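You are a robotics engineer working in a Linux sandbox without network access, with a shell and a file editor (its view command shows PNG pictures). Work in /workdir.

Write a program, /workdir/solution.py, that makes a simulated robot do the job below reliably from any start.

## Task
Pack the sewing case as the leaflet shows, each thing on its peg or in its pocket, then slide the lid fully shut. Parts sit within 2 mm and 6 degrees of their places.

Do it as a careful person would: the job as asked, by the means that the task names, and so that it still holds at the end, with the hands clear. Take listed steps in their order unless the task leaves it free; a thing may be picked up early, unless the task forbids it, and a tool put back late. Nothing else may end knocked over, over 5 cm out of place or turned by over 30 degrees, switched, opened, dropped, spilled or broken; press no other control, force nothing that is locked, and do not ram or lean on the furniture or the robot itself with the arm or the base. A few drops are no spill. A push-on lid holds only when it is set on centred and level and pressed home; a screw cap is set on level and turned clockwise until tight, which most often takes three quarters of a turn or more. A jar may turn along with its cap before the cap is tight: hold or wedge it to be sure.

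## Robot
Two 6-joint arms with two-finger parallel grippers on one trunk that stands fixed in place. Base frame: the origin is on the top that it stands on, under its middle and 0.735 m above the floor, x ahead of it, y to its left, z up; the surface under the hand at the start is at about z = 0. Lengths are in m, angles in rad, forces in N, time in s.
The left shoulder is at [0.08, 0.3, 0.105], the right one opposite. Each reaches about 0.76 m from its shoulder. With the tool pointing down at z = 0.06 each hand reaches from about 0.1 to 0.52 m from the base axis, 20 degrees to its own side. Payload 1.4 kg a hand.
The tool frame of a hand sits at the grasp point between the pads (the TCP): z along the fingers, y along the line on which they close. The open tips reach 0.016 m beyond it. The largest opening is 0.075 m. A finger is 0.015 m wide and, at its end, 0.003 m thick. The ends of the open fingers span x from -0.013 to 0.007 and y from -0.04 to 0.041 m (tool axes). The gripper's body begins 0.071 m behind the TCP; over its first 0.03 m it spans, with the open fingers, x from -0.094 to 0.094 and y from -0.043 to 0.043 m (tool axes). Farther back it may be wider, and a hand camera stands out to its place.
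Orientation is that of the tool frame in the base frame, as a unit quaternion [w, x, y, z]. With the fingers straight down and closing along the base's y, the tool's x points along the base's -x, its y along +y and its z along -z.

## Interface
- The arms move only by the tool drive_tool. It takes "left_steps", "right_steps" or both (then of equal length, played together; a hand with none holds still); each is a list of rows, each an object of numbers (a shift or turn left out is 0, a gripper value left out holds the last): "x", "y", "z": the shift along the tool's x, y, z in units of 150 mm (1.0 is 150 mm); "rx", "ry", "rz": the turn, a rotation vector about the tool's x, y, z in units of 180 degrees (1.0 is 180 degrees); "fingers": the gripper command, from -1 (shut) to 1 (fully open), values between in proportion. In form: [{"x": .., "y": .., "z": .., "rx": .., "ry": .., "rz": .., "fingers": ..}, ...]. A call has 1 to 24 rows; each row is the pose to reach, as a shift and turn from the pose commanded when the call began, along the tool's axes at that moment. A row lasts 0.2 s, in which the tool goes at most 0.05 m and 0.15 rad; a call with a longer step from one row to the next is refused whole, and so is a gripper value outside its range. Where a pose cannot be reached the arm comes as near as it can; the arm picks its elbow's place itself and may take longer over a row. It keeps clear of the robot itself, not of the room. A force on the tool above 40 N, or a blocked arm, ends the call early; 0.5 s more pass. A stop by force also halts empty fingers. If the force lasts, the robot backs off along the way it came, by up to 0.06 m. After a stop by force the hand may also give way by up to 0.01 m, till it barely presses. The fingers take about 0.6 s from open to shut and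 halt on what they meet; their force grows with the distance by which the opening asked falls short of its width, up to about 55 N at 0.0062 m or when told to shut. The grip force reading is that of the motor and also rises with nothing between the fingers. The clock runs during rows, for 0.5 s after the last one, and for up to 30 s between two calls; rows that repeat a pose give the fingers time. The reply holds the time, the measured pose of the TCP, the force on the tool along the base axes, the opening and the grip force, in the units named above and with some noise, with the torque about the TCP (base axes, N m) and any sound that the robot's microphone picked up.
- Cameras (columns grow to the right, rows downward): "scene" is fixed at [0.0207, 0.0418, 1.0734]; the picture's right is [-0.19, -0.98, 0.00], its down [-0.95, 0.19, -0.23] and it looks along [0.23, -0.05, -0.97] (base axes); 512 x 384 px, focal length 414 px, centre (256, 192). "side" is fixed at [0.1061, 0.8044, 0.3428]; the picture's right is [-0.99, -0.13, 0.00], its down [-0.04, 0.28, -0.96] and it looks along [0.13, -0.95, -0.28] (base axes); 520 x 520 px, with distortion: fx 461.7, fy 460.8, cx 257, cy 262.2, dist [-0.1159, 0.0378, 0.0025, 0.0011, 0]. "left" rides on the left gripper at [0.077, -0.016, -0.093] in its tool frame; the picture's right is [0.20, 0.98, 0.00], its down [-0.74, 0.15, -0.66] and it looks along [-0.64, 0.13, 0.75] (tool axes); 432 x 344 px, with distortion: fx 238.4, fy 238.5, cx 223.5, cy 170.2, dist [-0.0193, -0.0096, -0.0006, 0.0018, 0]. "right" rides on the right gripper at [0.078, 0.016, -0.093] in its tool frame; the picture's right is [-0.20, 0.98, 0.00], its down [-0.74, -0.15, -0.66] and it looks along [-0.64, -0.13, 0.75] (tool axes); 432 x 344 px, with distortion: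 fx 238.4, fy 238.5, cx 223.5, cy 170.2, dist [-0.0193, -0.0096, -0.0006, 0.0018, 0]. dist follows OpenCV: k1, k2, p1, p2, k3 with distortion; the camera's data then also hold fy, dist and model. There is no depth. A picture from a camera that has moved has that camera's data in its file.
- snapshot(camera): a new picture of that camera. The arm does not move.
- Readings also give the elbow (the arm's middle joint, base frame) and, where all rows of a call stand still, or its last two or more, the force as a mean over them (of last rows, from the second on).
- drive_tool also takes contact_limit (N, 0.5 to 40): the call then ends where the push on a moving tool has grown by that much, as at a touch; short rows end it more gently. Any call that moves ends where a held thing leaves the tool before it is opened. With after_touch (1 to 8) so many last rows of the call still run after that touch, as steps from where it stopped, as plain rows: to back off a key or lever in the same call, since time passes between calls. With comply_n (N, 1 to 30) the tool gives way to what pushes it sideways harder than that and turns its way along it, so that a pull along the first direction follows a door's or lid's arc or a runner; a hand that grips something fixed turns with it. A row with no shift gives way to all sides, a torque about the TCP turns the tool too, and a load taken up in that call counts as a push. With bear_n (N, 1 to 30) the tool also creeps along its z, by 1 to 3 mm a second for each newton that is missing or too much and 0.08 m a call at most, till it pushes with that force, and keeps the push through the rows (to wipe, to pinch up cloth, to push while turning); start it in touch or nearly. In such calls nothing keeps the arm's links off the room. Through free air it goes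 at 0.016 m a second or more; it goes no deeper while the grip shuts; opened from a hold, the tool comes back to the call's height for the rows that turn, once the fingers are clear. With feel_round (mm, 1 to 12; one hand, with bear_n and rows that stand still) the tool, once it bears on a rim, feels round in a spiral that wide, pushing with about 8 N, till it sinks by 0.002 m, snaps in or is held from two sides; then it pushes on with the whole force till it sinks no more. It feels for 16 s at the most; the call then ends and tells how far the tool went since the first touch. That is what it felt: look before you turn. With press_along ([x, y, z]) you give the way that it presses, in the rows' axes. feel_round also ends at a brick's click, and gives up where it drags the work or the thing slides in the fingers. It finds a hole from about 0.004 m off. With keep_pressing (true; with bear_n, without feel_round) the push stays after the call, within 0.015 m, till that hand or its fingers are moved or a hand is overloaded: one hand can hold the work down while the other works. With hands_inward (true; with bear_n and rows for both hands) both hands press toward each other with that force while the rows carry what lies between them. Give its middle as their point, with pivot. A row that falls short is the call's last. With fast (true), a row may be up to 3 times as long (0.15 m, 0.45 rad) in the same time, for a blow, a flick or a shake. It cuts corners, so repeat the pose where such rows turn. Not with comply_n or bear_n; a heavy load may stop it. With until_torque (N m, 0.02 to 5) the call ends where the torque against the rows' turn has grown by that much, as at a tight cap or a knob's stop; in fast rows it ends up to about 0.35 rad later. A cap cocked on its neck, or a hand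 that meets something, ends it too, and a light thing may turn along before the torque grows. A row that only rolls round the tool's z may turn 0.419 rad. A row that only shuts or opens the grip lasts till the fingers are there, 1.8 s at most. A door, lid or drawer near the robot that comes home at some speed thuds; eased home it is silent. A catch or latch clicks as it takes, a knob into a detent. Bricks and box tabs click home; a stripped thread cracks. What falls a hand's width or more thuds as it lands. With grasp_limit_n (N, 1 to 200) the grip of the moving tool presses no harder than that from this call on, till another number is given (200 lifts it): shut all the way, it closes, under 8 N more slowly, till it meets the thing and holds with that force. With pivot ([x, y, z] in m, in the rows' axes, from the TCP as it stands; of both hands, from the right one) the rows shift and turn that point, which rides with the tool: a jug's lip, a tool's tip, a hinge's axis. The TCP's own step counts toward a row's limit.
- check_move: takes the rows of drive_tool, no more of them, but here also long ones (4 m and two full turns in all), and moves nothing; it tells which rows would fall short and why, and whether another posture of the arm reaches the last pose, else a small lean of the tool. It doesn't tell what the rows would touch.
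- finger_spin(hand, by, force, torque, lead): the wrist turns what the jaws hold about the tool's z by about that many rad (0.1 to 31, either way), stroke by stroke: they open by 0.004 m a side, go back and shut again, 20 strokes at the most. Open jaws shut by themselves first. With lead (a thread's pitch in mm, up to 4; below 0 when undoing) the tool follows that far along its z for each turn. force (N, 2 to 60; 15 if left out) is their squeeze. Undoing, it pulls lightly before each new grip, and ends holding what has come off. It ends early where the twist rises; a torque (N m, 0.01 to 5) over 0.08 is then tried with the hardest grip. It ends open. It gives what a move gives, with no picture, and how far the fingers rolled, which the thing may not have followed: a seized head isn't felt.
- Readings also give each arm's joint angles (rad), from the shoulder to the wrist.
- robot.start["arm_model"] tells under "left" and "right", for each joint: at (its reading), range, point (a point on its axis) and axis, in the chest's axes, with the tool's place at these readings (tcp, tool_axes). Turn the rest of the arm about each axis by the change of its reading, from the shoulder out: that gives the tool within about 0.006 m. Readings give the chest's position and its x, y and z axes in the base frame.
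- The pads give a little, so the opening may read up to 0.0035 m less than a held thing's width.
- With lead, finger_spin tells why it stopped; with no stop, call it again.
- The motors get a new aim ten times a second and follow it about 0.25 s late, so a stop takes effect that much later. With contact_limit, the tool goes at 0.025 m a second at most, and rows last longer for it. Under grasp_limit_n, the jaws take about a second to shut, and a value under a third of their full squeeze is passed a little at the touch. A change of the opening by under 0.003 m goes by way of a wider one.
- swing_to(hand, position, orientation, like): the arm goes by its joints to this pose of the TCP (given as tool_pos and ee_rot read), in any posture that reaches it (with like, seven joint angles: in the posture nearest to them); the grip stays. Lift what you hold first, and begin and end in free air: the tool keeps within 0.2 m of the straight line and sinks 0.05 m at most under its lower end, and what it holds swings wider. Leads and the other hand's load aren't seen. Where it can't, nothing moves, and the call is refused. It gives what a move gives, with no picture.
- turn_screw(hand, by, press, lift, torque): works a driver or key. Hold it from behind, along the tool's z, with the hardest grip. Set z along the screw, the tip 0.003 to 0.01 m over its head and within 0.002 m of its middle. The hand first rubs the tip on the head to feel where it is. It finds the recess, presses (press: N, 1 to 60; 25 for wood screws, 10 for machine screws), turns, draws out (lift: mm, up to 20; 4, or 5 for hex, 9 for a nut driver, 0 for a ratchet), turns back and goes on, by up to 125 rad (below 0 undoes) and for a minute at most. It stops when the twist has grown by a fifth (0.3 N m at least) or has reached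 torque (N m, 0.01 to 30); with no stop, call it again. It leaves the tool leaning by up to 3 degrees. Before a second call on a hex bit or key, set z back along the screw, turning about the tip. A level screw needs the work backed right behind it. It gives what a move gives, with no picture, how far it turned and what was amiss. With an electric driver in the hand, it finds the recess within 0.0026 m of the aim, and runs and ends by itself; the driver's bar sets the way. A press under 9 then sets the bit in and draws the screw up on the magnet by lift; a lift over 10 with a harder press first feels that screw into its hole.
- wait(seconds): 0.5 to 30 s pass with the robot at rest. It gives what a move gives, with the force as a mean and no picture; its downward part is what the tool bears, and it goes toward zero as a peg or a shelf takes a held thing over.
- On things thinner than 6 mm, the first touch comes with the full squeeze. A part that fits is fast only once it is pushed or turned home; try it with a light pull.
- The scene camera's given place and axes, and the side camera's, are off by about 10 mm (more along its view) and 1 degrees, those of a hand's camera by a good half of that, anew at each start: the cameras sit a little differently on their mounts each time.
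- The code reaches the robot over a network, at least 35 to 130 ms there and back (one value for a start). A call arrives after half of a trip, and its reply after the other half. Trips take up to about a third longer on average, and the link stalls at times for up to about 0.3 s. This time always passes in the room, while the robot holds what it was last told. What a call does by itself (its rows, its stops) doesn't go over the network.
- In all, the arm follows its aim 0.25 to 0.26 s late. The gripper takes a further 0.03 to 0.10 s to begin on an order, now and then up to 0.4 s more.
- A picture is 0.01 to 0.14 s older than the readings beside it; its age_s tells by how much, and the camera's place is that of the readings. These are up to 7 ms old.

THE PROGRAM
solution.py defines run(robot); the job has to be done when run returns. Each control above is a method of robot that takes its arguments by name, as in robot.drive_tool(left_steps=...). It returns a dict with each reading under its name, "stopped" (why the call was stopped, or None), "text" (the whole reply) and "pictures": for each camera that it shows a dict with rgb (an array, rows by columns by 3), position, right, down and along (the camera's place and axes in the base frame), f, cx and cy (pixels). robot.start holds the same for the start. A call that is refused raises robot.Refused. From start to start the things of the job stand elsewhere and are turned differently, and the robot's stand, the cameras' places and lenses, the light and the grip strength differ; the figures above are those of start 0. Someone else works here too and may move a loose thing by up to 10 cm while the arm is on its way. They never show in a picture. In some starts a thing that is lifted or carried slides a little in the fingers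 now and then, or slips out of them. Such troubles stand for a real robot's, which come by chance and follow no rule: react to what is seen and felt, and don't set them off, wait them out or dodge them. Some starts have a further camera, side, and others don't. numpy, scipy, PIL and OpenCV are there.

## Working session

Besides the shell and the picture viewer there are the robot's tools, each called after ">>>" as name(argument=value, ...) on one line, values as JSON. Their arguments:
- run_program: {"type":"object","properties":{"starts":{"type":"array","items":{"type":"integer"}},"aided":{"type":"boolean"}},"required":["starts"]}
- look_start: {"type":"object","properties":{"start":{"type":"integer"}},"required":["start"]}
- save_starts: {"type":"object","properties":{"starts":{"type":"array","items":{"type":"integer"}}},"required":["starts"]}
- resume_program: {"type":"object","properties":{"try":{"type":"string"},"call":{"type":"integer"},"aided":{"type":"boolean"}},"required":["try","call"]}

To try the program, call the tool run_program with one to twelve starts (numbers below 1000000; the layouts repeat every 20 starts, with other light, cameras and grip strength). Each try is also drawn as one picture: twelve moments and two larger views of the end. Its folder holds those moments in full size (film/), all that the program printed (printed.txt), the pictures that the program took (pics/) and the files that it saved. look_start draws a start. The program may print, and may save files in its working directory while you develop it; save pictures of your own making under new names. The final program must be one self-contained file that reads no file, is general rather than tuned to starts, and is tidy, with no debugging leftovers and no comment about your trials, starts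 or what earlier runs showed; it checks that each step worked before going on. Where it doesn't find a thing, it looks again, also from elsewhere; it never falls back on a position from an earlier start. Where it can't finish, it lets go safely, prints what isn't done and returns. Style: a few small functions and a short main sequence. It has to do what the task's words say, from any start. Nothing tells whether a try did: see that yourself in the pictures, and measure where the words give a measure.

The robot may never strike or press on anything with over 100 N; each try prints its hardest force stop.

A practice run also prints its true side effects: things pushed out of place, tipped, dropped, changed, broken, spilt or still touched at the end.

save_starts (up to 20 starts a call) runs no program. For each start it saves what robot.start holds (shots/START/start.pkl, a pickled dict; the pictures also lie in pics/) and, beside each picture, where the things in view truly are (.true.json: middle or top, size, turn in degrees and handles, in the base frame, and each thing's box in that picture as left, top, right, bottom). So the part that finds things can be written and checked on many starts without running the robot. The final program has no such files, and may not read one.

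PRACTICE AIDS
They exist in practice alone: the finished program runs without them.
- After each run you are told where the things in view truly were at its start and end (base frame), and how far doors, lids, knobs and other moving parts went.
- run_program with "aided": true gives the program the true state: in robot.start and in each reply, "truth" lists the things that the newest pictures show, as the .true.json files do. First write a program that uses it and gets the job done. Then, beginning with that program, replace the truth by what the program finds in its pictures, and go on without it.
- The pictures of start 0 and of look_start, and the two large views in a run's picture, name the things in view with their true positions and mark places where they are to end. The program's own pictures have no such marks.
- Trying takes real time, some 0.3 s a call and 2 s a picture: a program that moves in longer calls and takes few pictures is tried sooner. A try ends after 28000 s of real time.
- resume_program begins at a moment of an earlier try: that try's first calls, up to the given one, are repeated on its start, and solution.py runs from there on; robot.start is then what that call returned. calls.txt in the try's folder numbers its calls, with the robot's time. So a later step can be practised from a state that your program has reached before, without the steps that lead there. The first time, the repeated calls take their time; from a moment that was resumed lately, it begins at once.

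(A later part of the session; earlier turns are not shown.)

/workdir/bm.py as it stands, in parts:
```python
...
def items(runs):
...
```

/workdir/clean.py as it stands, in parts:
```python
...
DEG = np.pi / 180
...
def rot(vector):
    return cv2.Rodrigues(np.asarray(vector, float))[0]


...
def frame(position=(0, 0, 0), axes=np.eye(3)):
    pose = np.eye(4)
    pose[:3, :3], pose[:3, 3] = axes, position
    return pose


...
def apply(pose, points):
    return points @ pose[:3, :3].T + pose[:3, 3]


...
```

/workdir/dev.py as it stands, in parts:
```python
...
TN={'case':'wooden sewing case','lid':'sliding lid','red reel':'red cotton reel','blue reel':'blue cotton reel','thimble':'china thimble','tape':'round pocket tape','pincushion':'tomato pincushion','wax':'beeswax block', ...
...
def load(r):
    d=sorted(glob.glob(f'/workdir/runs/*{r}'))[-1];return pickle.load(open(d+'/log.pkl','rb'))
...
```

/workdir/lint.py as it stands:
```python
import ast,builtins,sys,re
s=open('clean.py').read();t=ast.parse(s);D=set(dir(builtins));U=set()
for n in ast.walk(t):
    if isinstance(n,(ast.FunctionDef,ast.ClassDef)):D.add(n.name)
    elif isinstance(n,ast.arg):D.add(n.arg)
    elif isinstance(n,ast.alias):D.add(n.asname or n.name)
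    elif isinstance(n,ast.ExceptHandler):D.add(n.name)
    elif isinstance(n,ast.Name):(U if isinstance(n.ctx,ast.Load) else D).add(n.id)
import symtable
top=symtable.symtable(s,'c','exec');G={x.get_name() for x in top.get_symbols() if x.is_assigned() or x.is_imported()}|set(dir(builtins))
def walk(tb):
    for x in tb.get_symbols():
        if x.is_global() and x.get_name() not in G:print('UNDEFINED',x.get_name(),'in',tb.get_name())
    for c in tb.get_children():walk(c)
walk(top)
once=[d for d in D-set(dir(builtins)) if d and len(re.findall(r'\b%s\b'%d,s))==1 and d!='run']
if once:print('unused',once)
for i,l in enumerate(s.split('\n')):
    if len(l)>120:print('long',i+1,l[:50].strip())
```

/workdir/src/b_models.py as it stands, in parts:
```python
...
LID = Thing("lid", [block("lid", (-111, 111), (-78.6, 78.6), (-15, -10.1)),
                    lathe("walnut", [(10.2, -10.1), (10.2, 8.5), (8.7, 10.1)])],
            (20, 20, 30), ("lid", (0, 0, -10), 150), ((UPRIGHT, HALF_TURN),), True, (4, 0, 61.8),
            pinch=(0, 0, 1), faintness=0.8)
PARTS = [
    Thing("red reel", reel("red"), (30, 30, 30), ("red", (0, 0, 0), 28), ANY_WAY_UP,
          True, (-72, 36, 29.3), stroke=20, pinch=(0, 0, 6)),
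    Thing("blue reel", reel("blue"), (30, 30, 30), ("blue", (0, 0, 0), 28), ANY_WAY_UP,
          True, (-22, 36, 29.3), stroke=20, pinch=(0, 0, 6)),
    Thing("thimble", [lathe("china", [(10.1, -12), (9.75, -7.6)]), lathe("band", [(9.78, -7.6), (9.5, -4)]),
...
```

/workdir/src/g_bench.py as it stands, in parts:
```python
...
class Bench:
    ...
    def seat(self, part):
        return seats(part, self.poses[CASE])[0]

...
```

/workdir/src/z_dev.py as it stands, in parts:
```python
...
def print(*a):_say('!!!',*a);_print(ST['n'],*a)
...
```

>>> run_program(starts=[127,147,128,148,150,134,154,137,119,125,120,140])

```text
start 127: the program ran to its end; ended at 495 s after 295 calls; force stops 0; side effects: none; picture: runs/033_start127/film.png
truly, at the start (base frame, m): wooden sewing case middle [0.385, -0.03, 0.035], turned -90.0 degrees; red cotton reel middle [0.44, 0.156, 0.021], turned 98.0 degrees; blue cotton reel middle [0.288, -0.182, 0.021], turned 16.0 degrees; china thimble middle [0.109, 0.007, 0.012], turned 143.0 degrees; tomato pincushion middle [0.363, 0.228, 0.023], turned 135.0 degrees; round pocket tape middle [0.147, -0.124, 0.011], turned -125.0 degrees; beeswax block middle [0.254, 0.058, 0.02], turned -28.0 degrees; green needle case middle [0.25, -0.02, 0.014], turned -175.0 degrees; sliding lid middle [0.398, -0.317, 0.019], turned -5.0 degrees; sewing case project board middle [0.355, -0.06, 0.003], turned -90.0 degrees; sewing case leaflet middle [0.64, -0.073, 0.133], turned -92.0 degrees
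truly, at the end (base frame, m): wooden sewing case middle [0.385, -0.03, 0.035], turned -90.0 degrees; red cotton reel middle [0.421, 0.042, 0.035], turned 11.0 degrees; blue cotton reel middle [0.421, -0.008, 0.035], turned -26.0 degrees; china thimble middle [0.425, -0.05, 0.032], turned 67.0 degrees; tomato pincushion middle [0.407, -0.092, 0.029], turned 76.0 degrees; round pocket tape middle [0.357, 0.034, 0.023], turned -94.0 degrees; beeswax block middle [0.379, -0.03, 0.026], turned -91.0 degrees; green needle case middle [0.339, -0.065, 0.022], turned -163.0 degrees; sliding lid middle [0.385, -0.034, 0.066], turned -90.0 degrees; folded pink t-shirt middle [0.247, 0.745, 0.031], turned -89.0 degrees; folded pink t-shirt middle [0.25, 0.749, 0.01], turned -91.0 degrees; sewing case project board middle [0.355, -0.06, 0.003], turned -90.0 degrees

start 147: the program ran to its end; ended at 482 s after 285 calls; force stops 0; side effects: none; picture: runs/033_start147/film.png
truly, at the start (base frame, m): wooden sewing case middle [0.385, -0.03, 0.035], turned -90.0 degrees; red cotton reel middle [0.44, 0.156, 0.021], turned 98.0 degrees; blue cotton reel middle [0.288, -0.182, 0.021], turned 16.0 degrees; china thimble middle [0.109, 0.007, 0.012], turned 143.0 degrees; tomato pincushion middle [0.363, 0.228, 0.023], turned 135.0 degrees; round pocket tape middle [0.147, -0.124, 0.011], turned -125.0 degrees; beeswax block middle [0.254, 0.058, 0.02], turned -28.0 degrees; green needle case middle [0.25, -0.02, 0.014], turned -175.0 degrees; sliding lid middle [0.398, -0.317, 0.019], turned -5.0 degrees; sewing case project board middle [0.355, -0.06, 0.003], turned -90.0 degrees; sewing case leaflet middle [0.64, -0.073, 0.133], turned -92.0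 degrees
truly, at the end (base frame, m): wooden sewing case middle [0.385, -0.03, 0.035], turned -90.0 degrees; red cotton reel middle [0.421, 0.042, 0.035], turned 34.0 degrees; blue cotton reel middle [0.421, -0.008, 0.035], turned -28.0 degrees; china thimble middle [0.425, -0.05, 0.032], turned 69.0 degrees; tomato pincushion middle [0.406, -0.092, 0.029], turned 74.0 degrees; round pocket tape middle [0.357, 0.035, 0.023], turned -96.0 degrees; beeswax block middle [0.379, -0.03, 0.026], turned -90.0 degrees; green needle case middle [0.339, -0.066, 0.022], turned -162.0 degrees; sliding lid middle [0.385, -0.034, 0.066], turned -90.0 degrees; folded pink t-shirt middle [0.247, 0.745, 0.031], turned -89.0 degrees; folded pink t-shirt middle [0.25, 0.749, 0.01], turned -91.0 degrees; sewing case project board middle [0.355, -0.06, 0.003], turned -90.0 degrees

start 128: the program ran to its end; ended at 603 s after 385 calls; force stops 0; side effects: none; picture: runs/033_start128/film.png
truly, at the start (base frame, m): wooden sewing case middle [0.371, 0.05, 0.035], turned -90.0 degrees; red cotton reel middle [0.242, 0.344, 0.021], turned -106.0 degrees; blue cotton reel middle [0.228, -0.051, 0.021], turned -176.0 degrees; china thimble middle [0.471, 0.395, 0.009], turned 179.0 degrees; tomato pincushion middle [0.331, 0.386, 0.02], turned -5.0 degrees; round pocket tape middle [0.137, -0.135, 0.011], turned -83.0 degrees; beeswax block middle [0.444, 0.322, 0.02], turned 81.0 degrees; green needle case middle [0.236, 0.06, 0.014], turned -178.0 degrees; sliding lid middle [0.388, -0.305, 0.019], turned -105.0 degrees; sewing case project board middle [0.341, 0.02, 0.003], turned -90.0 degrees; sewing case leaflet middle [0.635, 0.004, 0.133],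 turned -88.0 degrees
truly, at the end (base frame, m): wooden sewing case middle [0.371, 0.05, 0.035], turned -90.0 degrees; red cotton reel middle [0.407, 0.123, 0.035], turned 167.0 degrees; blue cotton reel middle [0.407, 0.073, 0.035], turned -101.0 degrees; china thimble middle [0.411, 0.03, 0.032], turned -170.0 degrees; tomato pincushion middle [0.394, -0.011, 0.029], turned -119.0 degrees; round pocket tape middle [0.344, 0.114, 0.023], turned 6.0 degrees; beeswax block middle [0.365, 0.05, 0.026], turned -90.0 degrees; green needle case middle [0.325, 0.014, 0.022], turned -162.0 degrees; sliding lid middle [0.372, 0.047, 0.066], turned -90.0 degrees; sewing case project board middle [0.341, 0.02, 0.003], turned -90.0 degrees
108 Trying again: the thimble is not properly in the fingers
114 Trying again: the left arm stopped: stopped in row 2 (left hand): the held thing left the tool; the commanded pose is now the measured one

start 148: the program ran to its end; ended at 579 s after 332 calls; force stops 0; side effects: none; picture: runs/033_start148/film.png
truly, at the start (base frame, m): wooden sewing case middle [0.371, 0.05, 0.035], turned -90.0 degrees; red cotton reel middle [0.242, 0.344, 0.021], turned -106.0 degrees; blue cotton reel middle [0.228, -0.051, 0.021], turned -176.0 degrees; china thimble middle [0.471, 0.395, 0.009], turned 179.0 degrees; tomato pincushion middle [0.331, 0.386, 0.02], turned -5.0 degrees; round pocket tape middle [0.137, -0.135, 0.011], turned -83.0 degrees; beeswax block middle [0.444, 0.322, 0.02], turned 81.0 degrees; green needle case middle [0.236, 0.06, 0.014], turned -178.0 degrees; sliding lid middle [0.388, -0.305, 0.019], turned -105.0 degrees; sewing case project board middle [0.341, 0.02, 0.003],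 turned -90.0 degrees; sewing case leaflet middle [0.635, 0.004, 0.133], turned -88.0 degrees
truly, at the end (base frame, m): wooden sewing case middle [0.371, 0.05, 0.035], turned -90.0 degrees; red cotton reel middle [0.407, 0.123, 0.035], turned 167.0 degrees; blue cotton reel middle [0.407, 0.072, 0.035], turned -99.0 degrees; china thimble middle [0.412, 0.03, 0.032], turned 106.0 degrees; tomato pincushion middle [0.394, -0.011, 0.029], turned -135.0 degrees; round pocket tape middle [0.343, 0.114, 0.023], turned 156.0 degrees; beeswax block middle [0.366, 0.05, 0.026], turned -90.0 degrees; green needle case middle [0.326, 0.014, 0.022], turned 0.0 degrees; sliding lid middle [0.371, 0.046, 0.066], turned -90.0 degrees; sewing case project board middle [0.341, 0.02, 0.003], turned -90.0 degrees

start 150: the program ran to its end; ended at 593 s after 345 calls; force stops 0; side effects: none; picture: runs/033_start150/film.png
truly, at the start (base frame, m): wooden sewing case middle [0.39, -0.015, 0.035], turned 0.0 degrees; red cotton reel middle [0.345, 0.291, 0.021], turned -156.0 degrees; blue cotton reel middle [0.2, -0.048, 0.021], turned -91.0 degrees; china thimble middle [0.345, 0.111, 0.018], turned 79.0 degrees; tomato pincushion middle [0.212, 0.185, 0.023], turned 128.0 degrees; round pocket tape middle [0.251, -0.237, 0.017], turned 61.0 degrees; beeswax block middle [0.122, 0.039, 0.014], turned -118.0 degrees; green needle case middle [0.25, 0.03, 0.014], turned 159.0 degrees; sliding lid middle [0.398, -0.298, 0.019], turned 105.0 degrees; sewing case project board middle [0.355, -0.01, 0.003], turned -90.0 degrees; sewing case leaflet middle [0.637, -0.059, 0.133], turned -88.0 degrees
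truly, at the end (base frame, m): wooden sewing case middle [0.37, 0.003, 0.035], turned -83.0 degrees; red cotton reel middle [0.397, 0.079, 0.035], turned 91.0 degrees; blue cotton reel middle [0.403, 0.029, 0.035], turned -177.0 degrees; china thimble middle [0.412, -0.012, 0.032], turned 10.0 degrees; tomato pincushion middle [0.399, -0.056, 0.029], turned 136.0 degrees; round pocket tape middle [0.334, 0.063, 0.023], turned 4.0 degrees; beeswax block middle [0.364, 0.003, 0.026], turned -82.0 degrees; green needle case middle [0.329, -0.039, 0.022], turned -157.0 degrees; sliding lid middle [0.371, -0.001, 0.066], turned 97.0 degrees; folded pink t-shirt middle [0.25, 0.799, 0.01], turned -91.0 degrees; sewing case project board middle [0.355, -0.01, 0.003], turned -90.0 degrees
243 Trying again: the needle case is not properly in the fingers

start 134: the program ran to its end; ended at 590 s after 362 calls; force stops 0; side effects: none; picture: runs/033_start134/film.png
truly, at the start (base frame, m): wooden sewing case middle [0.415, -0.2, 0.035], turned -99.0 degrees; red cotton reel middle [0.302, 0.248, 0.019], turned 118.0 degrees; blue cotton reel middle [0.124, -0.031, 0.015], turned 177.0 degrees; china thimble middle [0.267, 0.167, 0.018], turned -74.0 degrees; tomato pincushion middle [0.349, 0.046, 0.023], turned -164.0 degrees; round pocket tape middle [0.204, -0.141, 0.017], turned -86.0 degrees; beeswax block middle [0.36, 0.309, 0.014], turned -49.0 degrees; green needle case middle [0.25, -0.07, 0.014], turned 157.0 degrees; sliding lid middle [0.427, -0.439, 0.019], turned 173.0 degrees; sewing case project board middle [0.355, -0.11, 0.003], turned -90.0 degrees; sewing case leaflet middle [0.647, -0.1, 0.133], turned -91.0 degrees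; winder project board middle [0.259, -0.11, -0.228], turned -90.0 degrees; folded pink t-shirt middle [0.247, 0.695, 0.031], turned -89.0 degrees; folded pink t-shirt middle [0.25, 0.699, 0.01], turned -91.0 degrees
truly, at the end (base frame, m): wooden sewing case middle [0.415, -0.2, 0.035], turned -99.0 degrees; red cotton reel middle [0.463, -0.135, 0.035], turned 104.0 degrees; blue cotton reel middle [0.454, -0.184, 0.035], turned 94.0 degrees; china thimble middle [0.452, -0.227, 0.032], turned -175.0 degrees; tomato pincushion middle [0.427, -0.265, 0.029], turned -132.0 degrees; round pocket tape middle [0.397, -0.133, 0.023], turned 162.0 degrees; beeswax block middle [0.409, -0.199, 0.026], turned -100.0 degrees; green needle case middle [0.364, -0.228, 0.022], turned 168.0 degrees; sliding lid middle [0.414, -0.204, 0.066], turned -99.0 degrees; folded pink t-shirt middle [0.247, 0.695, 0.031], turned -89.0 degrees; folded pink t-shirt middle [0.25, 0.699, 0.01], turned -91.0 degrees; sewing case project board middle [0.355, -0.11, 0.003], turned -90.0 degrees; black lower mast middle [0.189, -0.402, -0.314], turned -90.0 degrees; silver upper mast middle [0.189, -0.348, -0.312], turned -90.0 degrees

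start 154: the program ran to its end; ended at 593 s after 362 calls; force stops 0; side effects: none; picture: runs/033_start154/film.png
truly, at the start (base frame, m): wooden sewing case middle [0.415, -0.2, 0.035], turned -99.0 degrees; red cotton reel middle [0.302, 0.248, 0.019], turned 118.0 degrees; blue cotton reel middle [0.124, -0.031, 0.015], turned 177.0 degrees; china thimble middle [0.267, 0.167, 0.018], turned -74.0 degrees; tomato pincushion middle [0.349, 0.046, 0.023], turned -164.0 degrees; round pocket tape middle [0.204, -0.141, 0.017], turned -86.0 degrees; beeswax block middle [0.36, 0.309, 0.014], turned -49.0 degrees; green needle case middle [0.25, -0.07, 0.014], turned 157.0 degrees; sliding lid middle [0.427, -0.439, 0.019], turned 173.0 degrees; sewing case project board middle [0.355, -0.11, 0.003], turned -90.0 degrees; sewing case leaflet middle [0.647, -0.1, 0.133], turned -91.0 degrees; folded pink t-shirt middle [0.247, 0.695, 0.031], turned -89.0 degrees; folded pink t-shirt middle [0.25, 0.699, 0.01], turned -91.0 degrees
truly, at the end (base frame, m): wooden sewing case middle [0.415, -0.2, 0.035], turned -99.0 degrees; red cotton reel middle [0.462, -0.135, 0.035], turned 105.0 degrees; blue cotton reel middle [0.454, -0.184, 0.035], turned 93.0 degrees; china thimble middle [0.451, -0.226, 0.032], turned -165.0 degrees; tomato pincushion middle [0.427, -0.265, 0.029], turned -127.0 degrees; round pocket tape middle [0.397, -0.133, 0.023], turned 161.0 degrees; beeswax block middle [0.409, -0.199, 0.026], turned -99.0 degrees; green needle case middle [0.364, -0.227, 0.022], turned 168.0 degrees; sliding lid middle [0.414, -0.203, 0.066], turned -99.0 degrees; folded pink t-shirt middle [0.247, 0.695, 0.031], turned -89.0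 degrees; folded pink t-shirt middle [0.25, 0.699, 0.01], turned -91.0 degrees; sewing case project board middle [0.355, -0.11, 0.003], turned -90.0 degrees; black lower mast middle [0.189, -0.402, -0.314], turned -90.0 degrees; silver upper mast middle [0.189, -0.348, -0.312], turned -90.0 degrees

start 137: the program ran to its end; ended at 564 s after 331 calls; force stops 0; side effects: none; picture: runs/033_start137/film.png
truly, at the start (base frame, m): wooden sewing case middle [0.391, -0.011, 0.035], turned 0.0 degrees; red cotton reel middle [0.197, 0.276, 0.015], turned 28.0 degrees; blue cotton reel middle [0.282, -0.465, 0.021], turned -86.0 degrees; china thimble middle [0.295, 0.117, 0.018], turned 7.0 degrees; tomato pincushion middle [0.232, 0.165, 0.023], turned 108.0 degrees; round pocket tape middle [0.222, -0.412, 0.017], turned 76.0 degrees; beeswax block middle [0.53, 0.162, 0.014], turned -125.0 degrees; green needle case middle [0.246, -0.093, 0.014], turned -152.0 degrees; sliding lid middle [0.403, -0.417, 0.019], turned -88.0 degrees; sewing case project board middle [0.352, -0.13, 0.003], turned -88.0 degrees; sewing case leaflet middle [0.635, -0.11, 0.133], turned -90.0 degrees; winder project board middle [0.259, -0.11, -0.228], turned -90.0 degrees; folded pink t-shirt middle [0.247, 0.695, 0.031], turned -89.0 degrees; folded pink t-shirt middle [0.25, 0.699, 0.01], turned -91.0 degrees
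truly, at the end (base frame, m): wooden sewing case middle [0.37, -0.008, 0.035], turned -85.0 degrees; red cotton reel middle [0.399, 0.067, 0.035], turned -37.0 degrees; blue cotton reel middle [0.404, 0.017, 0.035], turned -50.0 degrees; china thimble middle [0.411, -0.025, 0.032], turned -146.0 degrees; tomato pincushion middle [0.398, -0.067, 0.029], turned 26.0 degrees; round pocket tape middle [0.336, 0.053, 0.023], turned 51.0 degrees; beeswax block middle [0.364, -0.009, 0.026], turned 96.0 degrees; green needle case middle [0.327, -0.049, 0.022], turned -131.0 degrees; sliding lid middle [0.371, -0.012, 0.066], turned -85.0 degrees; folded pink t-shirt middle [0.247, 0.695, 0.031], turned -89.0 degrees; folded pink t-shirt middle [0.25, 0.699, 0.01], turned -91.0 degrees; sewing case project board middle [0.352, -0.13, 0.003], turned -88.0 degrees; black lower mast middle [0.189, -0.402, -0.314], turned -90.0 degrees; silver upper mast middle [0.189, -0.348, -0.312], turned -90.0 degrees

start 119: the program ran to its end; ended at 535 s after 308 calls; force stops 0; side effects: none; picture: runs/033_start119/film.png
truly, at the start (base frame, m): wooden sewing case middle [0.355, -0.032, 0.035], turned -89.0 degrees; red cotton reel middle [0.18, 0.125, 0.021], turned -121.0 degrees; blue cotton reel middle [0.239, -0.115, 0.021], turned 16.0 degrees; china thimble middle [0.212, 0.174, 0.018], turned -177.0 degrees; tomato pincushion middle [0.486, 0.202, 0.022], turned -34.0 degrees; round pocket tape middle [0.197, -0.262, 0.017], turned 114.0 degrees; beeswax block middle [0.399, 0.312, 0.008], turned 20.0 degrees; green needle case middle [0.22, -0.025, 0.014], turned -179.0 degrees; sliding lid middle [0.379, -0.327, 0.019], turned 89.0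 degrees; sewing case leaflet middle [0.625, -0.146, 0.133], turned -90.0 degrees; sewing case project board middle [0.326, -0.063, 0.003], turned -89.0 degrees
truly, at the end (base frame, m): wooden sewing case middle [0.355, -0.032, 0.035], turned -89.0 degrees; red cotton reel middle [0.39, 0.041, 0.035], turned -165.0 degrees; blue cotton reel middle [0.391, -0.009, 0.035], turned 15.0 degrees; china thimble middle [0.397, -0.052, 0.032], turned 169.0 degrees; tomato pincushion middle [0.379, -0.093, 0.029], turned -107.0 degrees; round pocket tape middle [0.326, 0.031, 0.023], turned 83.0 degrees; beeswax block middle [0.35, -0.032, 0.026], turned -89.0 degrees; green needle case middle [0.311, -0.069, 0.022], turned -161.0 degrees; sliding lid middle [0.356, -0.036, 0.066], turned 91.0 degrees; sewing case project board middle [0.326, -0.063, 0.003], turned -89.0 degrees

start 125: the program ran to its end; ended at 582 s after 400 calls; force stops 0; side effects: none; picture: runs/033_start125/film.png
truly, at the start (base frame, m): wooden sewing case middle [0.36, 0.013, 0.035], turned -106.0 degrees; red cotton reel middle [0.393, 0.23, 0.021], turned 89.0 degrees; blue cotton reel middle [0.123, -0.021, 0.018], turned -119.0 degrees; china thimble middle [0.15, 0.134, 0.018], turned -131.0 degrees; tomato pincushion middle [0.435, 0.332, 0.021], turned 155.0 degrees; round pocket tape middle [0.182, -0.154, 0.017], turned 126.0 degrees; beeswax block middle [0.139, 0.218, 0.019], turned -129.0 degrees; green needle case middle [0.196, 0.021, 0.014], turned -178.0 degrees; sliding lid middle [0.357, -0.271, 0.019], turned -82.0 degrees; sewing case project board middle [0.3, -0.022, 0.003], turned -91.0 degrees; sewing case leaflet middle [0.591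, 0.009, 0.133], turned -92.0 degrees
truly, at the end (base frame, m): wooden sewing case middle [0.359, 0.013, 0.035], turned -106.0 degrees; red cotton reel middle [0.414, 0.072, 0.035], turned -1.0 degrees; blue cotton reel middle [0.4, 0.024, 0.035], turned -177.0 degrees; china thimble middle [0.392, -0.017, 0.032], turned -44.0 degrees; tomato pincushion middle [0.364, -0.053, 0.029], turned 2.0 degrees; round pocket tape middle [0.35, 0.082, 0.023], turned 107.0 degrees; beeswax block middle [0.353, 0.015, 0.026], turned 74.0 degrees; green needle case middle [0.306, -0.009, 0.022], turned -172.0 degrees; sliding lid middle [0.358, 0.01, 0.066], turned -106.0 degrees; sewing case project board middle [0.3, -0.022, 0.003], turned -91.0 degrees

start 120: the program ran to its end; ended at 535 s after 330 calls; force stops 0; side effects: none; picture: runs/033_start120/film.png
truly, at the start (base frame, m): wooden sewing case middle [0.385, -0.033, 0.035], turned -90.0 degrees; red cotton reel middle [0.38, 0.231, 0.021], turned 157.0 degrees; blue cotton reel middle [0.502, -0.174, 0.021], turned 155.0 degrees; china thimble middle [0.407, 0.167, 0.018], turned 82.0 degrees; tomato pincushion middle [0.185, 0.162, 0.021], turned 155.0 degrees; round pocket tape middle [0.177, -0.328, 0.014], turned 10.0 degrees; beeswax block middle [0.391, 0.307, 0.017], turned -52.0 degrees; green needle case middle [0.25, -0.023, 0.014], turned 177.0 degrees; sliding lid middle [0.328, -0.399, 0.019], turned 91.0 degrees; sewing case project board middle [0.355, -0.063, 0.003], turned -90.0 degrees; sewing case leaflet middle [0.643, -0.121, 0.133], turned -90.0 degrees
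truly, at the end (base frame, m): wooden sewing case middle [0.385, -0.033, 0.035], turned -90.0 degrees; red cotton reel middle [0.421, 0.04, 0.035], turned 85.0 degrees; blue cotton reel middle [0.421, -0.01, 0.035], turned 170.0 degrees; china thimble middle [0.425, -0.052, 0.032], turned 96.0 degrees; tomato pincushion middle [0.407, -0.094, 0.029], turned 179.0 degrees; round pocket tape middle [0.357, 0.031, 0.023], turned 8.0 degrees; beeswax block middle [0.379, -0.032, 0.026], turned -89.0 degrees; green needle case middle [0.34, -0.069, 0.022], turned -162.0 degrees; sliding lid middle [0.385, -0.036, 0.066], turned 90.0 degrees; folded pink t-shirt middle [0.247, 0.745, 0.031], turned -89.0 degrees; folded pink t-shirt middle [0.25, 0.749, 0.01], turned -91.0 degrees; sewing case project board middle [0.355, -0.063, 0.003], turned -90.0 degrees
284 Trying again: the right arm stopped: stopped in row 7 (right hand): the held thing left the tool; the commanded pose is now the measured one

start 140: the program ran to its end; ended at 499 s after 303 calls; force stops 0; side effects: none; picture: runs/033_start140/film.png
truly, at the start (base frame, m): wooden sewing case middle [0.385, -0.033, 0.035], turned -90.0 degrees; red cotton reel middle [0.38, 0.231, 0.021], turned 157.0 degrees; blue cotton reel middle [0.502, -0.174, 0.021], turned 155.0 degrees; china thimble middle [0.407, 0.167, 0.018], turned 82.0 degrees; tomato pincushion middle [0.185, 0.162, 0.021], turned 155.0 degrees; round pocket tape middle [0.177, -0.328, 0.014], turned 10.0 degrees; beeswax block middle [0.391, 0.307, 0.017], turned -52.0 degrees; green needle case middle [0.25, -0.023, 0.014], turned 177.0 degrees; sliding lid middle [0.328, -0.399, 0.019], turned 91.0 degrees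; sewing case project board middle [0.355, -0.063, 0.003], turned -90.0 degrees; sewing case leaflet middle [0.643, -0.121, 0.133], turned -90.0 degrees
truly, at the end (base frame, m): wooden sewing case middle [0.385, -0.033, 0.035], turned -90.0 degrees; red cotton reel middle [0.421, 0.04, 0.035], turned 84.0 degrees; blue cotton reel middle [0.421, -0.011, 0.035], turned 170.0 degrees; china thimble middle [0.425, -0.053, 0.032], turned 53.0 degrees; tomato pincushion middle [0.407, -0.095, 0.029], turned 79.0 degrees; round pocket tape middle [0.357, 0.032, 0.023], turned -87.0 degrees; beeswax block middle [0.379, -0.032, 0.026], turned -89.0 degrees; green needle case middle [0.339, -0.068, 0.022], turned -162.0 degrees; sliding lid middle [0.385, -0.036, 0.066], turned 90.0 degrees; folded pink t-shirt middle [0.247, 0.745, 0.031], turned -89.0 degrees; sewing case project board middle [0.355, -0.063, 0.003], turned -90.0 degrees
```

```bash
cd /workdir && cat > t.py <<'E'
from dev import *
np.set_printoptions(precision=1,suppress=True,linewidth=200)
R={}
for d in sorted(glob.glob('runs/030*')+glob.glob('runs/027*')):
    tr=load(d[5:])['log'][-1]['truth'];c=tr[TN['case']];C=frame(c['centre'],rot(Z*c['yaw']*DEG))
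    for t in PARTS+[LID]:
        x=tr.get(TN[t.name])
        if x:
            e=apply(inv(C),np.array(x['centre']))[:2]*1000-t.seat[:2]
            if norm(e)<8:R.setdefault(t.name,[]).append([*e,norm(e),x['tilt']])
print(c)
for n,r in R.items():r=np.array(r);print(n,len(r),'mean',r.mean(0),'max',r.max(0),np.sort(r[:,2])[-4:])
E
python3 t.py; awk '$1>=98 && $1<=160' runs/033_start128/trace.txt | cut -c1-130 | grep -v -E "    (miss|at)|settle|track case|cal"; awk '$1>=222 && $1<=246' runs/033_start150/trace.txt | cut -c1-130 | grep -v -E "    (miss|at)|track case|cal"; grep -E "=====|rest|lower_in F|seated.*False" runs/033_start125/trace.txt | paste -s | cut -c1-900
```

```text
{'name': 'wooden sewing case', 'centre': [0.372, -0.116, 0.035], 'size': [0.23, 0.166, 0.058], 'yaw': -100.0, 'tilt': 0, 'foot_top_z': [0.006, 0.064]}
red reel 23 mean [-0.   0.   0.4  0. ] max [0.7 0.8 1.4 0. ] [0.9 1.  1.  1.4]
blue reel 23 mean [ 0.1 -0.   0.3  0. ] max [0.7 0.8 1.  0. ] [0.8 0.8 1.  1. ]
thimble 23 mean [-0.1  0.1  0.9  0. ] max [1.6 1.3 1.6 0. ] [1.4 1.4 1.5 1.6]
tape 23 mean [-0.1  0.2  0.7  0. ] max [1.  1.3 1.4 0. ] [1.2 1.2 1.4 1.4]
pincushion 23 mean [0.1 0.  0.7 0. ] max [1.  1.1 1.5 0. ] [1.1 1.2 1.4 1.5]
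wax 23 mean [-0.1 -0.   0.3  0. ] max [0.2 1.  1.  0. ] [1. 1. 1. 1.]
needle case 23 mean [-0.2  0.   0.6 90. ] max [ 1.   1.1  1.3 90. ] [1.  1.  1.1 1.3]
lid 23 mean [-0.1  0.1  0.3  0. ] max [0.1 1.  1.4 0. ] [0.9 1.  1.4 1.4]
106  took thimble w 15.5 [ 1.  -0.   9.6] axis [52.2 -0. ]
108 pic 21 left
108   held 0.40 [ 2.5 -0.8 15.2] axis [52.   0.2]
108 !!! Trying again: the thimble is not properly in the fingers
109  rest [206.3 201.6  25.5] h60 t44.0
113 STOPPED stopped in row 2 (left hand): the held thing left the tool; the commanded pose is now the measured one
114 !!! Trying again: the left arm stopped: stopped in row 2 (left hand): the held thing left the tool; the commanded pose is now 
114 locate case
117 pic 22 left
117 locate thimble
120 pic 23 left
120   spot thimble True 0.84 [228.  236.1  15.8] h151 t85.6
121  grip left [230.8 240.9  24.9] h-119 t38.0 open 36 cost 0.8
123 pic 24 left
123   spot thimble True 0.84 [218.2 239.6  14.2] h152 t84.8
124  grip left [220.9 244.5  23.2] h-118 t38.0 open 36 cost 0.8
129  took thimble w 17.6 [-1.7 -0.  10.8] axis [-51.   0.]
131 pic 25 left
131   held 0.55 [-1.7  0.2 11.6] axis [-57.9  -1.2]
132  rest [345.1 253.4  27.2] h-165 t44.0
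139  grip left [359.  255.4  32.6] h-180 t4.0 open 36 cost 1.3
141 pic 26 left
141   spot thimble True 0.82 [354.  255.7  15.5] h-2 t1.3
142  grip left [352.5 256.1  27.3] h165 t10.0 open 36 cost 1.4
147  took thimble w 18.2 [ 0.   0.  12.1] axis [-10.   0.]
149 pic 27 left
149   held 0.68 [-0.7  0.  10.4] axis [-12.6  -0.1]
153 pic 28 left
153   held 0.85 [-0.6  0.  10.2] axis [-12.9  -0.1]
159  lower_in True
223 pic 39 left
223   seated wax True 0.83 [-0.5 -0.3  0.2] h-0 t0.1
223 ===== needle case cpu 68
225  grip right [243.1  27.4  24.3] h-91 t13.0 open 25 cost 8.1
227 pic 40 right
227   spot needle case True 0.60 [247.5  28.2  11.1] h89 t4.3
228  grip right [244.8  28.2  23.3] h-91 t13.0 open 25 cost 8.9
240    settle 9 [-0.1  1.2  1.7]
241  took needle case w 16.2 [ 1.   0.  14.1] axis [ 0.6 -0. ]
243 pic 41 right
243   held 0.38 [4.3 0.7 8.8] axis [-0.6 -0.8]
243 !!! Trying again: the needle case is not properly in the fingers
244  rest [257.  136.   28.5] h-0 t0.0
 31 ===== red reel cpu 26	 59 ===== blue reel cpu 32	 83 ===== thimble cpu 39	110 ===== tape cpu 46	137 ===== pincushion cpu 51	170 ===== wax cpu 58	223  rest [187.5 155.   32. ] h105 t32.0	266 ===== needle case cpu 72	293   seated needle case False 0.50 [-1.9  0.8  0.9] h-0 t0.6	296   seated needle case False 0.49 [-2.   0.8  1.7] h-1 t1.4	329 ===== lid cpu 86
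```

```bash
cd /workdir && cat mk.sh && sh mk.sh final && wc -l solution.py && ls src old && sed -n 1,330p solution.py
```

```text
cd /workdir; cat src/[a-i]_*.py > clean.py; if [ "$1" = final ]; then cp clean.py solution.py; else cat clean.py src/z_dev.py $1 > solution.py; fi; python3 -c "import ast;ast.parse(open('solution.py').read())"; wc -l clean.py; python3 lint.py
1666 clean.py
1666 solution.py
old:
a_geo.py
c_fit.py
e1.py
e2.py
e3.py
e4.py
e_arm.py
final_v1.py
final_v2.py
k0.py
src_v1

src:
a_geo.py
b_models.py
c_fit.py
d_find.py
e_arm.py
f_plan.py
g_bench.py
h_job.py
i_lid.py
z_dev.py
"""Pack the sewing case in the leaflet's order and slide its lid shut.

The scene camera only says roughly where things are.  All fine work goes by the hand cameras:
models of the fingers, the case and the parts are fitted to the edges in their pictures, so a
held part is measured against its place in one and the same picture.
"""
from collections import namedtuple
from dataclasses import dataclass, replace
from itertools import product
from operator import itemgetter

import cv2
import numpy as np
from numpy.linalg import inv, norm
from scipy.optimize import least_squares
from scipy.spatial import ConvexHull
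from scipy.spatial.distance import cdist
from scipy.spatial.transform import Rotation

MM = 0.001
DEG = np.pi / 180
X, Y, Z = np.eye(3)
first = itemgetter(0)


class Trouble(Exception):
    """A step did not work."""


class Lost(Exception):
    """The job cannot go on."""


# ---------------------------------------------------------------- poses

def mm(*values):
    return np.array(values) * MM


def rot(vector):
    return cv2.Rodrigues(np.asarray(vector, float))[0]


def rotvec(pose):
    return Rotation.from_matrix(pose[..., :3, :3]).as_rotvec()


def frame(position=(0, 0, 0), axes=np.eye(3)):
    pose = np.eye(4)
    pose[:3, :3], pose[:3, 3] = axes, position
    return pose


def turn(vector):
    return frame(axes=rot(vector))


def raised(pose, height):
    return frame(Z * height) @ pose


def apply(pose, points):
    return points @ pose[:3, :3].T + pose[:3, 3]


def unit(vectors):
    return vectors / (norm(vectors, axis=-1, keepdims=True) + 1e-12)


def between(a, b):
    """The shortest turn that takes direction a to direction b, as a rotation vector."""
    axis = np.cross(a, b)
    return unit(axis) * np.arctan2(norm(axis), a @ b)


def tilt(pose):
    return np.arctan2(norm(pose[:2, 2]), pose[2, 2])


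def apart(a, b):
    """The distance between two poses as seen from above."""
    return norm(a[..., :2, 3] - b[..., :2, 3], axis=-1)


def alike(a, b):
    """Whether two tool poses are about the same grip."""
    return (apart(a, b) < 25 * MM) & (norm(a - b, axis=(-2, -1)) < 0.6)


def blend(a, b, share):
    step = inv(a) @ b
    return a @ frame(step[:3, 3] * share, rot(rotvec(step) * share))


def heading(vector):
    return np.arctan2(vector[..., 1], vector[..., 0])


def wrap(angle, period=2 * np.pi):
    return (angle + period / 2) % period - period / 2


def lattice(*axes):
    return np.stack(np.meshgrid(*axes, indexing="ij"), -1)


# ---------------------------------------------------------------- what things look like

# Palest and fullest colour as log(red / green) and log(blue / green), the tolerance on these,
# and the range of log brightness.
MATERIALS = {
    "finger": ((0, 0), (0.01, -0.01), 0.07, (2.5, 4.5)),
    "china": ((-0.03, 0.04), (0, -0.02), 0.07, (4.6, 6.0)),
    "mat": ((-0.20, -0.09), (-0.42, -0.13), 0.06, (3.3, 5.0)),
    "green": ((-0.24, -0.22), (-0.45, -0.36), 0.07, (3.4, 5.0)),
    "blue": ((-0.12, 0.28), (-0.38, 0.62), 0.14, (3.2, 5.0)),
    "band": ((-0.04, 0.15), (-0.38, 0.50), 0.07, (3.2, 5.1)),
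    "red": ((0.48, 0), (1.25, -0.12), 0.13, (3.0, 5.0)),
    "yellow": ((0.08, -0.45), (0.22, -1.35), 0.09, (3.7, 5.6)),
    "underside": ((0.08, -0.60), (0.22, -1.35), 0.09, (3.7, 5.6)),
    "cream": ((0, 0), (0.10, -0.45), 0.09, (4.0, 5.8)),
    "gold": ((0.08, -0.50), (0.36, -1.25), 0.16, (3.3, 5.5)),
    "wax": ((0.31, -0.52), (0.48, -1.15), 0.09, (3.6, 5.2)),
    "pine": ((0.11, -0.13), (0.24, -0.31), 0.08, (3.9, 5.5)),
    "lid": ((0.15, -0.22), (0.21, -0.29), 0.05, (4.35, 5.3)),
    "felt": ((0.06, -0.12), (0.11, -0.19), 0.05, (3.5, 5.2)),
    "walnut": ((0.23, -0.17), (0.40, -0.38), 0.06, (3.0, 4.8)),
    "varnish": ((0, 0.02), (0.36, -0.32), 0.06, (4.2, 5.7)),
    "hollow": ((0.17, -0.12), (0.34, -0.34), 0.09, (2.0, 4.1)),
}
NAMES = [None, *MATERIALS]


class Solid:
    """A convex piece of one material, its corners given in mm.

    Untraced ones only hide others; creased ones have edges even against their own material."""

    def __init__(self, material, corners, traced=True, creased=False):
        hull = ConvexHull(np.asarray(corners, float) * MM)
        self.material, self.corners, self.traced, self.creased = NAMES.index(material), hull.points, traced, creased
        self.planes = np.unique(hull.equations.round(6), axis=0).astype(np.float32)


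def block(material, xs, ys, zs, traced=True):
    return Solid(material, list(product(xs, ys, zs)), traced)


def lathe(material, profile, at=(0, 0)):
    """A turned piece about z; the profile lists (radius, height)."""
    ring = 1.003 * np.exp(2j * np.pi * np.arange(32) / 32)
    return Solid(material, [(at[0] + r * p.real, at[1] + r * p.imag, z) for r, z in profile for p in ring])


def octagon(material, profile):
    """An eight-sided piece along x; the profile lists (half width, x)."""
    ring = np.exp(2j * np.pi * (np.arange(8) + 0.5) / 8) / np.cos(np.pi / 8)
    return Solid(material, [(x, r * p.real, r * p.imag) for r, x in profile for p in ring])


def bevelled(material, half, bevel):
    return Solid(material, [signs * (np.array(half) - bevel + bevel * axis)
                            for signs in product((1, -1), repeat=3) for axis in np.eye(3)])


def reel(colour):
    return [lathe("pine", [(14.5, -15), (15, -14.5), (15, -11.5)]), lathe(colour, [(14.55, -11.5), (14.55, 12.6)]),
            lathe("pine", [(15, 12.6), (15, 14.5), (14.5, 15)]), lathe(colour, [(11.95, 15), (11.95, 15.1)]),
            lathe("pine", [(5, 15.1), (5, 15.12)])]


def tape():
    return [lathe("underside", [(8, -11.1), (8, -11)]), lathe("yellow", [(20.7, -11), (22, -9.7), (22, -1.1)]),
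            lathe("cream", [(22, -1.1), (22, 0.9)]), lathe("yellow", [(22, 0.9), (22, 9.3), (20.7, 10.6)]),
            lathe("china", [(7.95, 10.6), (7.95, 11.1)])]


def needle_case():
    facet = lattice((-41.2, 41.2), (-3.27, 3.27), (7.9, 7.92)).reshape(-1, 3)
    solids = [octagon("gold", [(7.93, -3.1), (7.93, 3.1)])]
    for side in (1, -1):
        solids += [octagon("green", [(7.9, side * 3.1), (7.9, side * 41.2), (7.1, side * 42)]),
                   Solid("green", facet @ rot(X * side * 45 * DEG), creased=True)]
    return solids


def wall(xs, ys, zs):
    """Dark wood with a top that may glare."""
    return [block("walnut", xs, ys, zs), block("varnish", xs, ys, (zs[1], zs[1] + 0.02))]


def open_case():
    solids = [block("felt", (-107, 107), (-74.8, 74.8), (13.79, 13.8)),
              lathe("hollow", [(26.35, 13.8), (26.35, 13.82)], (62, 22)),
              lathe("hollow", [(22.35, 13.8), (22.35, 13.82)], (-64, -28)),
              block("hollow", (-22.4, 22.4), (-14.35, 2.35), (13.8, 13.82)),
              block("hollow", (-6.5, 78.5), (-54.35, -37.65), (13.8, 13.82)),
              lathe("pine", [(7.3, 13.8), (6.25, 26.6), (4.2, 30)], (20, 40)),
              *wall((-115, -107.02), (-83, 83), (0, 58)), *wall((107.02, 115), (-83, 83), (0, 46.8))]
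    for colour, at in (("red", (-72, 36)), ("blue", (-22, 36))):
        solids += [lathe(colour, [(17.25, 13.8), (17.25, 14.3)], at),
                   lathe("pine", [(3.1, 14), (3.1, 32), (2, 34)], at)]
    for side in (1, -1):
        solids += [block("walnut", (-115, 115), (side * 74.82, side * 83), (0, 46.8)),
                   block("walnut", (-115, 115), (side * 79, side * 83), (46.8, 52.6)),
                   *wall((-115, 85), (side * 74.82, side * 83), (52.6, 58))]
    return solids


# A finger's cross sections in the tool frame: z, the span in x, and in y outward from the pad.
FINGER = np.array([(14.4, -5, 7.15, 0, 2.9), (-11.7, -27.7, 6.9, 0.85, 7.8), (-50, -63.3, 7.05, 3.57, 23.6)])


def gripper(opening):
    pad = opening / MM / 2
    solids = [block("finger", (-60, 8), (pad - 38, pad + 20), (-60, -90), False),
              block("finger", (-80, 7), (-48, 48), (-68, -100), False)]
    for side in (1, -1):
        tip, middle, root = ([(x, side * (pad + y), z) for x in (x0, x1) for y in (y0, y1)]
                             for z, x0, x1, y0, y1 in FINGER)
        solids += [Solid("finger", tip + middle), Solid("finger", middle + root),
                   block("finger", (-60, 7.5), (side * (pad + 3), side * (pad + 24)), (-49, -68), False)]
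    return solids


@dataclass(eq=False)
class Thing:
    """Lengths are in mm.  The origin is a part's middle, the lid's knob, or the case's foot."""
    name: str
    solids: list
    size: tuple             # of the piece that the fingers take
    mark: tuple             # the material looked for first, where it is on the thing, and how wide
    rests: tuple            # ways to lie: the turn from upright and the headings to try, in degrees
    is_round: bool = False
    seat: tuple = None      # where its origin belongs in the case
    stroke: float = 8       # how far it goes down between meeting its peg or pocket and sitting
    faintness: float = 1    # its scores are multiplied by this
    pinch: tuple = (0, 0, 0)    # where the fingers take it

    @property
    def half(self):
        return mm(*self.size) / 2

    @property
    def corners(self):
        return np.vstack([solid.corners for solid in self.solids])


UPRIGHT, ON_SIDE, ON_END, INVERTED = 0 * X, 90 * X, 90 * Y, 180 * X
ANY_WAY_UP = ((UPRIGHT, [0]), (ON_SIDE, range(0, 360, 30)), (INVERTED, [0]))
HALF_TURN = range(0, 180, 15)
CASE = Thing("case", open_case(), (230, 8.2, 0), ("blue", (-22, 36, 14), 30), ((UPRIGHT, range(0, 360, 10)),),
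             pinch=(10, 79, 47), faintness=1.1)
LID = Thing("lid", [block("lid", (-111, 111), (-78.6, 78.6), (-15, -10.1)),
                    lathe("walnut", [(10.2, -10.1), (10.2, 8.5), (8.7, 10.1)])],
            (20, 20, 30), ("lid", (0, 0, -10), 150), ((UPRIGHT, HALF_TURN),), True, (4, 0, 61.8),
            pinch=(0, 0, 1), faintness=0.8)
PARTS = [
    Thing("red reel", reel("red"), (30, 30, 30), ("red", (0, 0, 0), 28), ANY_WAY_UP,
          True, (-72, 36, 29.3), stroke=20, pinch=(0, 0, 6)),
    Thing("blue reel", reel("blue"), (30, 30, 30), ("blue", (0, 0, 0), 28), ANY_WAY_UP,
          True, (-22, 36, 29.3), stroke=20, pinch=(0, 0, 6)),
    Thing("thimble", [lathe("china", [(10.1, -12), (9.75, -7.6)]), lathe("band", [(9.78, -7.6), (9.5, -4)]),
                      lathe("china", [(9.52, -4), (8.4, 9.3), (6.4, 12)])],
          (20, 20, 24), ("band", (0, 0, -6), 10), ANY_WAY_UP,
          True, (20, 40, 25.8), stroke=16, pinch=(0, 0, 3), faintness=1.15),
    Thing("tape", tape(), (44, 44, 22), ("yellow", (0, 0, 0), 40), ANY_WAY_UP,
          True, (-64, -28, 17), pinch=(0, 0, 6)),
    Thing("pincushion", [lathe("pine", [(25.5, -16.5), (26, -16), (26, 1), (25.3, 1.65)]),
                         lathe("red", [(23.3, 1.65), (23.6, 5.65), (20.6, 10.65), (11, 16)])],
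          (52, 52, 33), ("red", (0, 0, 10), 42), ANY_WAY_UP, True, (62, 22, 23.5)),
    Thing("wax", [bevelled("wax", (22, 8, 14), 1.2)], (44, 16, 28), ("wax", (0, 0, 0), 24),
          ((UPRIGHT, HALF_TURN), (ON_SIDE, HALF_TURN), (ON_END, HALF_TURN)), False, (0, -6, 20), pinch=(0, 0, 5)),
    Thing("needle case", needle_case(), (84, 16, 16), ("gold", (0, 0, 4), 8), ((UPRIGHT, range(0, 180, 10)),),
          False, (36, -46, 16), stroke=6, pinch=(0, 0, 5.5), faintness=1.35),
]


# ---------------------------------------------------------------- fitting models to pictures

def colour_code(rgb):
    """Log brightness and two log colour ratios, which shade hardly changes."""
    r, g, b = np.moveaxis(np.log(np.maximum(rgb, 0) + 6.0), -1, 0)
    return np.stack([(r + g + b) / 3, r - g, b - g], -1)


def likeness(code, material):
    """How much colours look like a material, from 0 to 1."""
    pale, full, tolerance, brightness = MATERIALS[NAMES[material]]
    span, offset = np.subtract(full, pale), code[..., 1:] - pale
    offset = offset - np.clip(offset @ span / (span @ span), 0, 1)[..., None] * span
    shade = code[..., 0] - np.clip(code[..., 0], *brightness)
    return 1 / (1 + ((offset ** 2).sum(-1) / tolerance ** 2 + (shade / 0.25) ** 2) / 3) ** 2


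def white_balance(picture):
    """Gains that make the bright, nearly grey parts of a picture grey."""
    code = colour_code(cv2.blur(np.asarray(picture["rgb"], np.float32), (3, 3))).reshape(-1, 3)
    grey = code[norm(code[:, 1:] - [0.05, -0.07], axis=1) < 0.2]
    _, red, blue = np.median(grey[grey[:, 0] >= np.median(grey[:, 0])], axis=0)
    return np.exp([-red, 0, -blue])


def in_front(corners, near=0.012):
    """The corners of that part of a convex solid which lies in front of the camera."""
    front = corners[:, 2] > near
    if front.all() or len(corners) > 16:
        return corners[front]
    a, b = corners[front][:, None], corners[~front][None]
    cuts = a + (b - a) * (a[..., 2:] - near) / (a[..., 2:] - b[..., 2:])
    return np.vstack([corners[front], cuts.reshape(-1, 3)])


def materials_of(solids):
    return np.array([solid.material if solid else 0 for solid in solids.ravel()], int).reshape(solids.shape)


def consensus(slopes, drift, reach, offsets, strengths):
    """The change of pose, in units of its slack, that lays most model edges on edges of the picture."""
    steps = np.random.default_rng(0).normal(size=(1 + (reach > 5) * 4 * reach, 6))
    steps *= np.linspace(0, 1, len(steps))[:, None] * np.minimum(1, 0.6 * reach / (steps @ slopes.T).std(1))[:, None]
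    slopes, offsets, strengths = np.float32(slopes), np.float32(offsets.T[:, None]), np.float32(strengths.T[:, None])
    squares = (slopes[:, :, None] * slopes[:, None]).reshape(-1, 36)
    for tolerance in np.float32(np.geomspace(min(reach / 3, 5), max(0.9, reach / 10), 7)):
        misses = offsets - np.float32(steps) @ slopes.T
        votes = strengths / (1 + (misses / tolerance) ** 2) ** 2
        votes *= votes == votes.max(0)
        merit = votes.sum((0, 2)) - ((drift + steps) ** 2).sum(1)
        stiffness = (votes.sum(0) @ squares).reshape(-1, 6, 6) + np.eye(6)
        steps += np.linalg.solve(stiffness, ((votes * misses).sum(0) @ slopes - drift - steps)[..., None])[..., 0]
```

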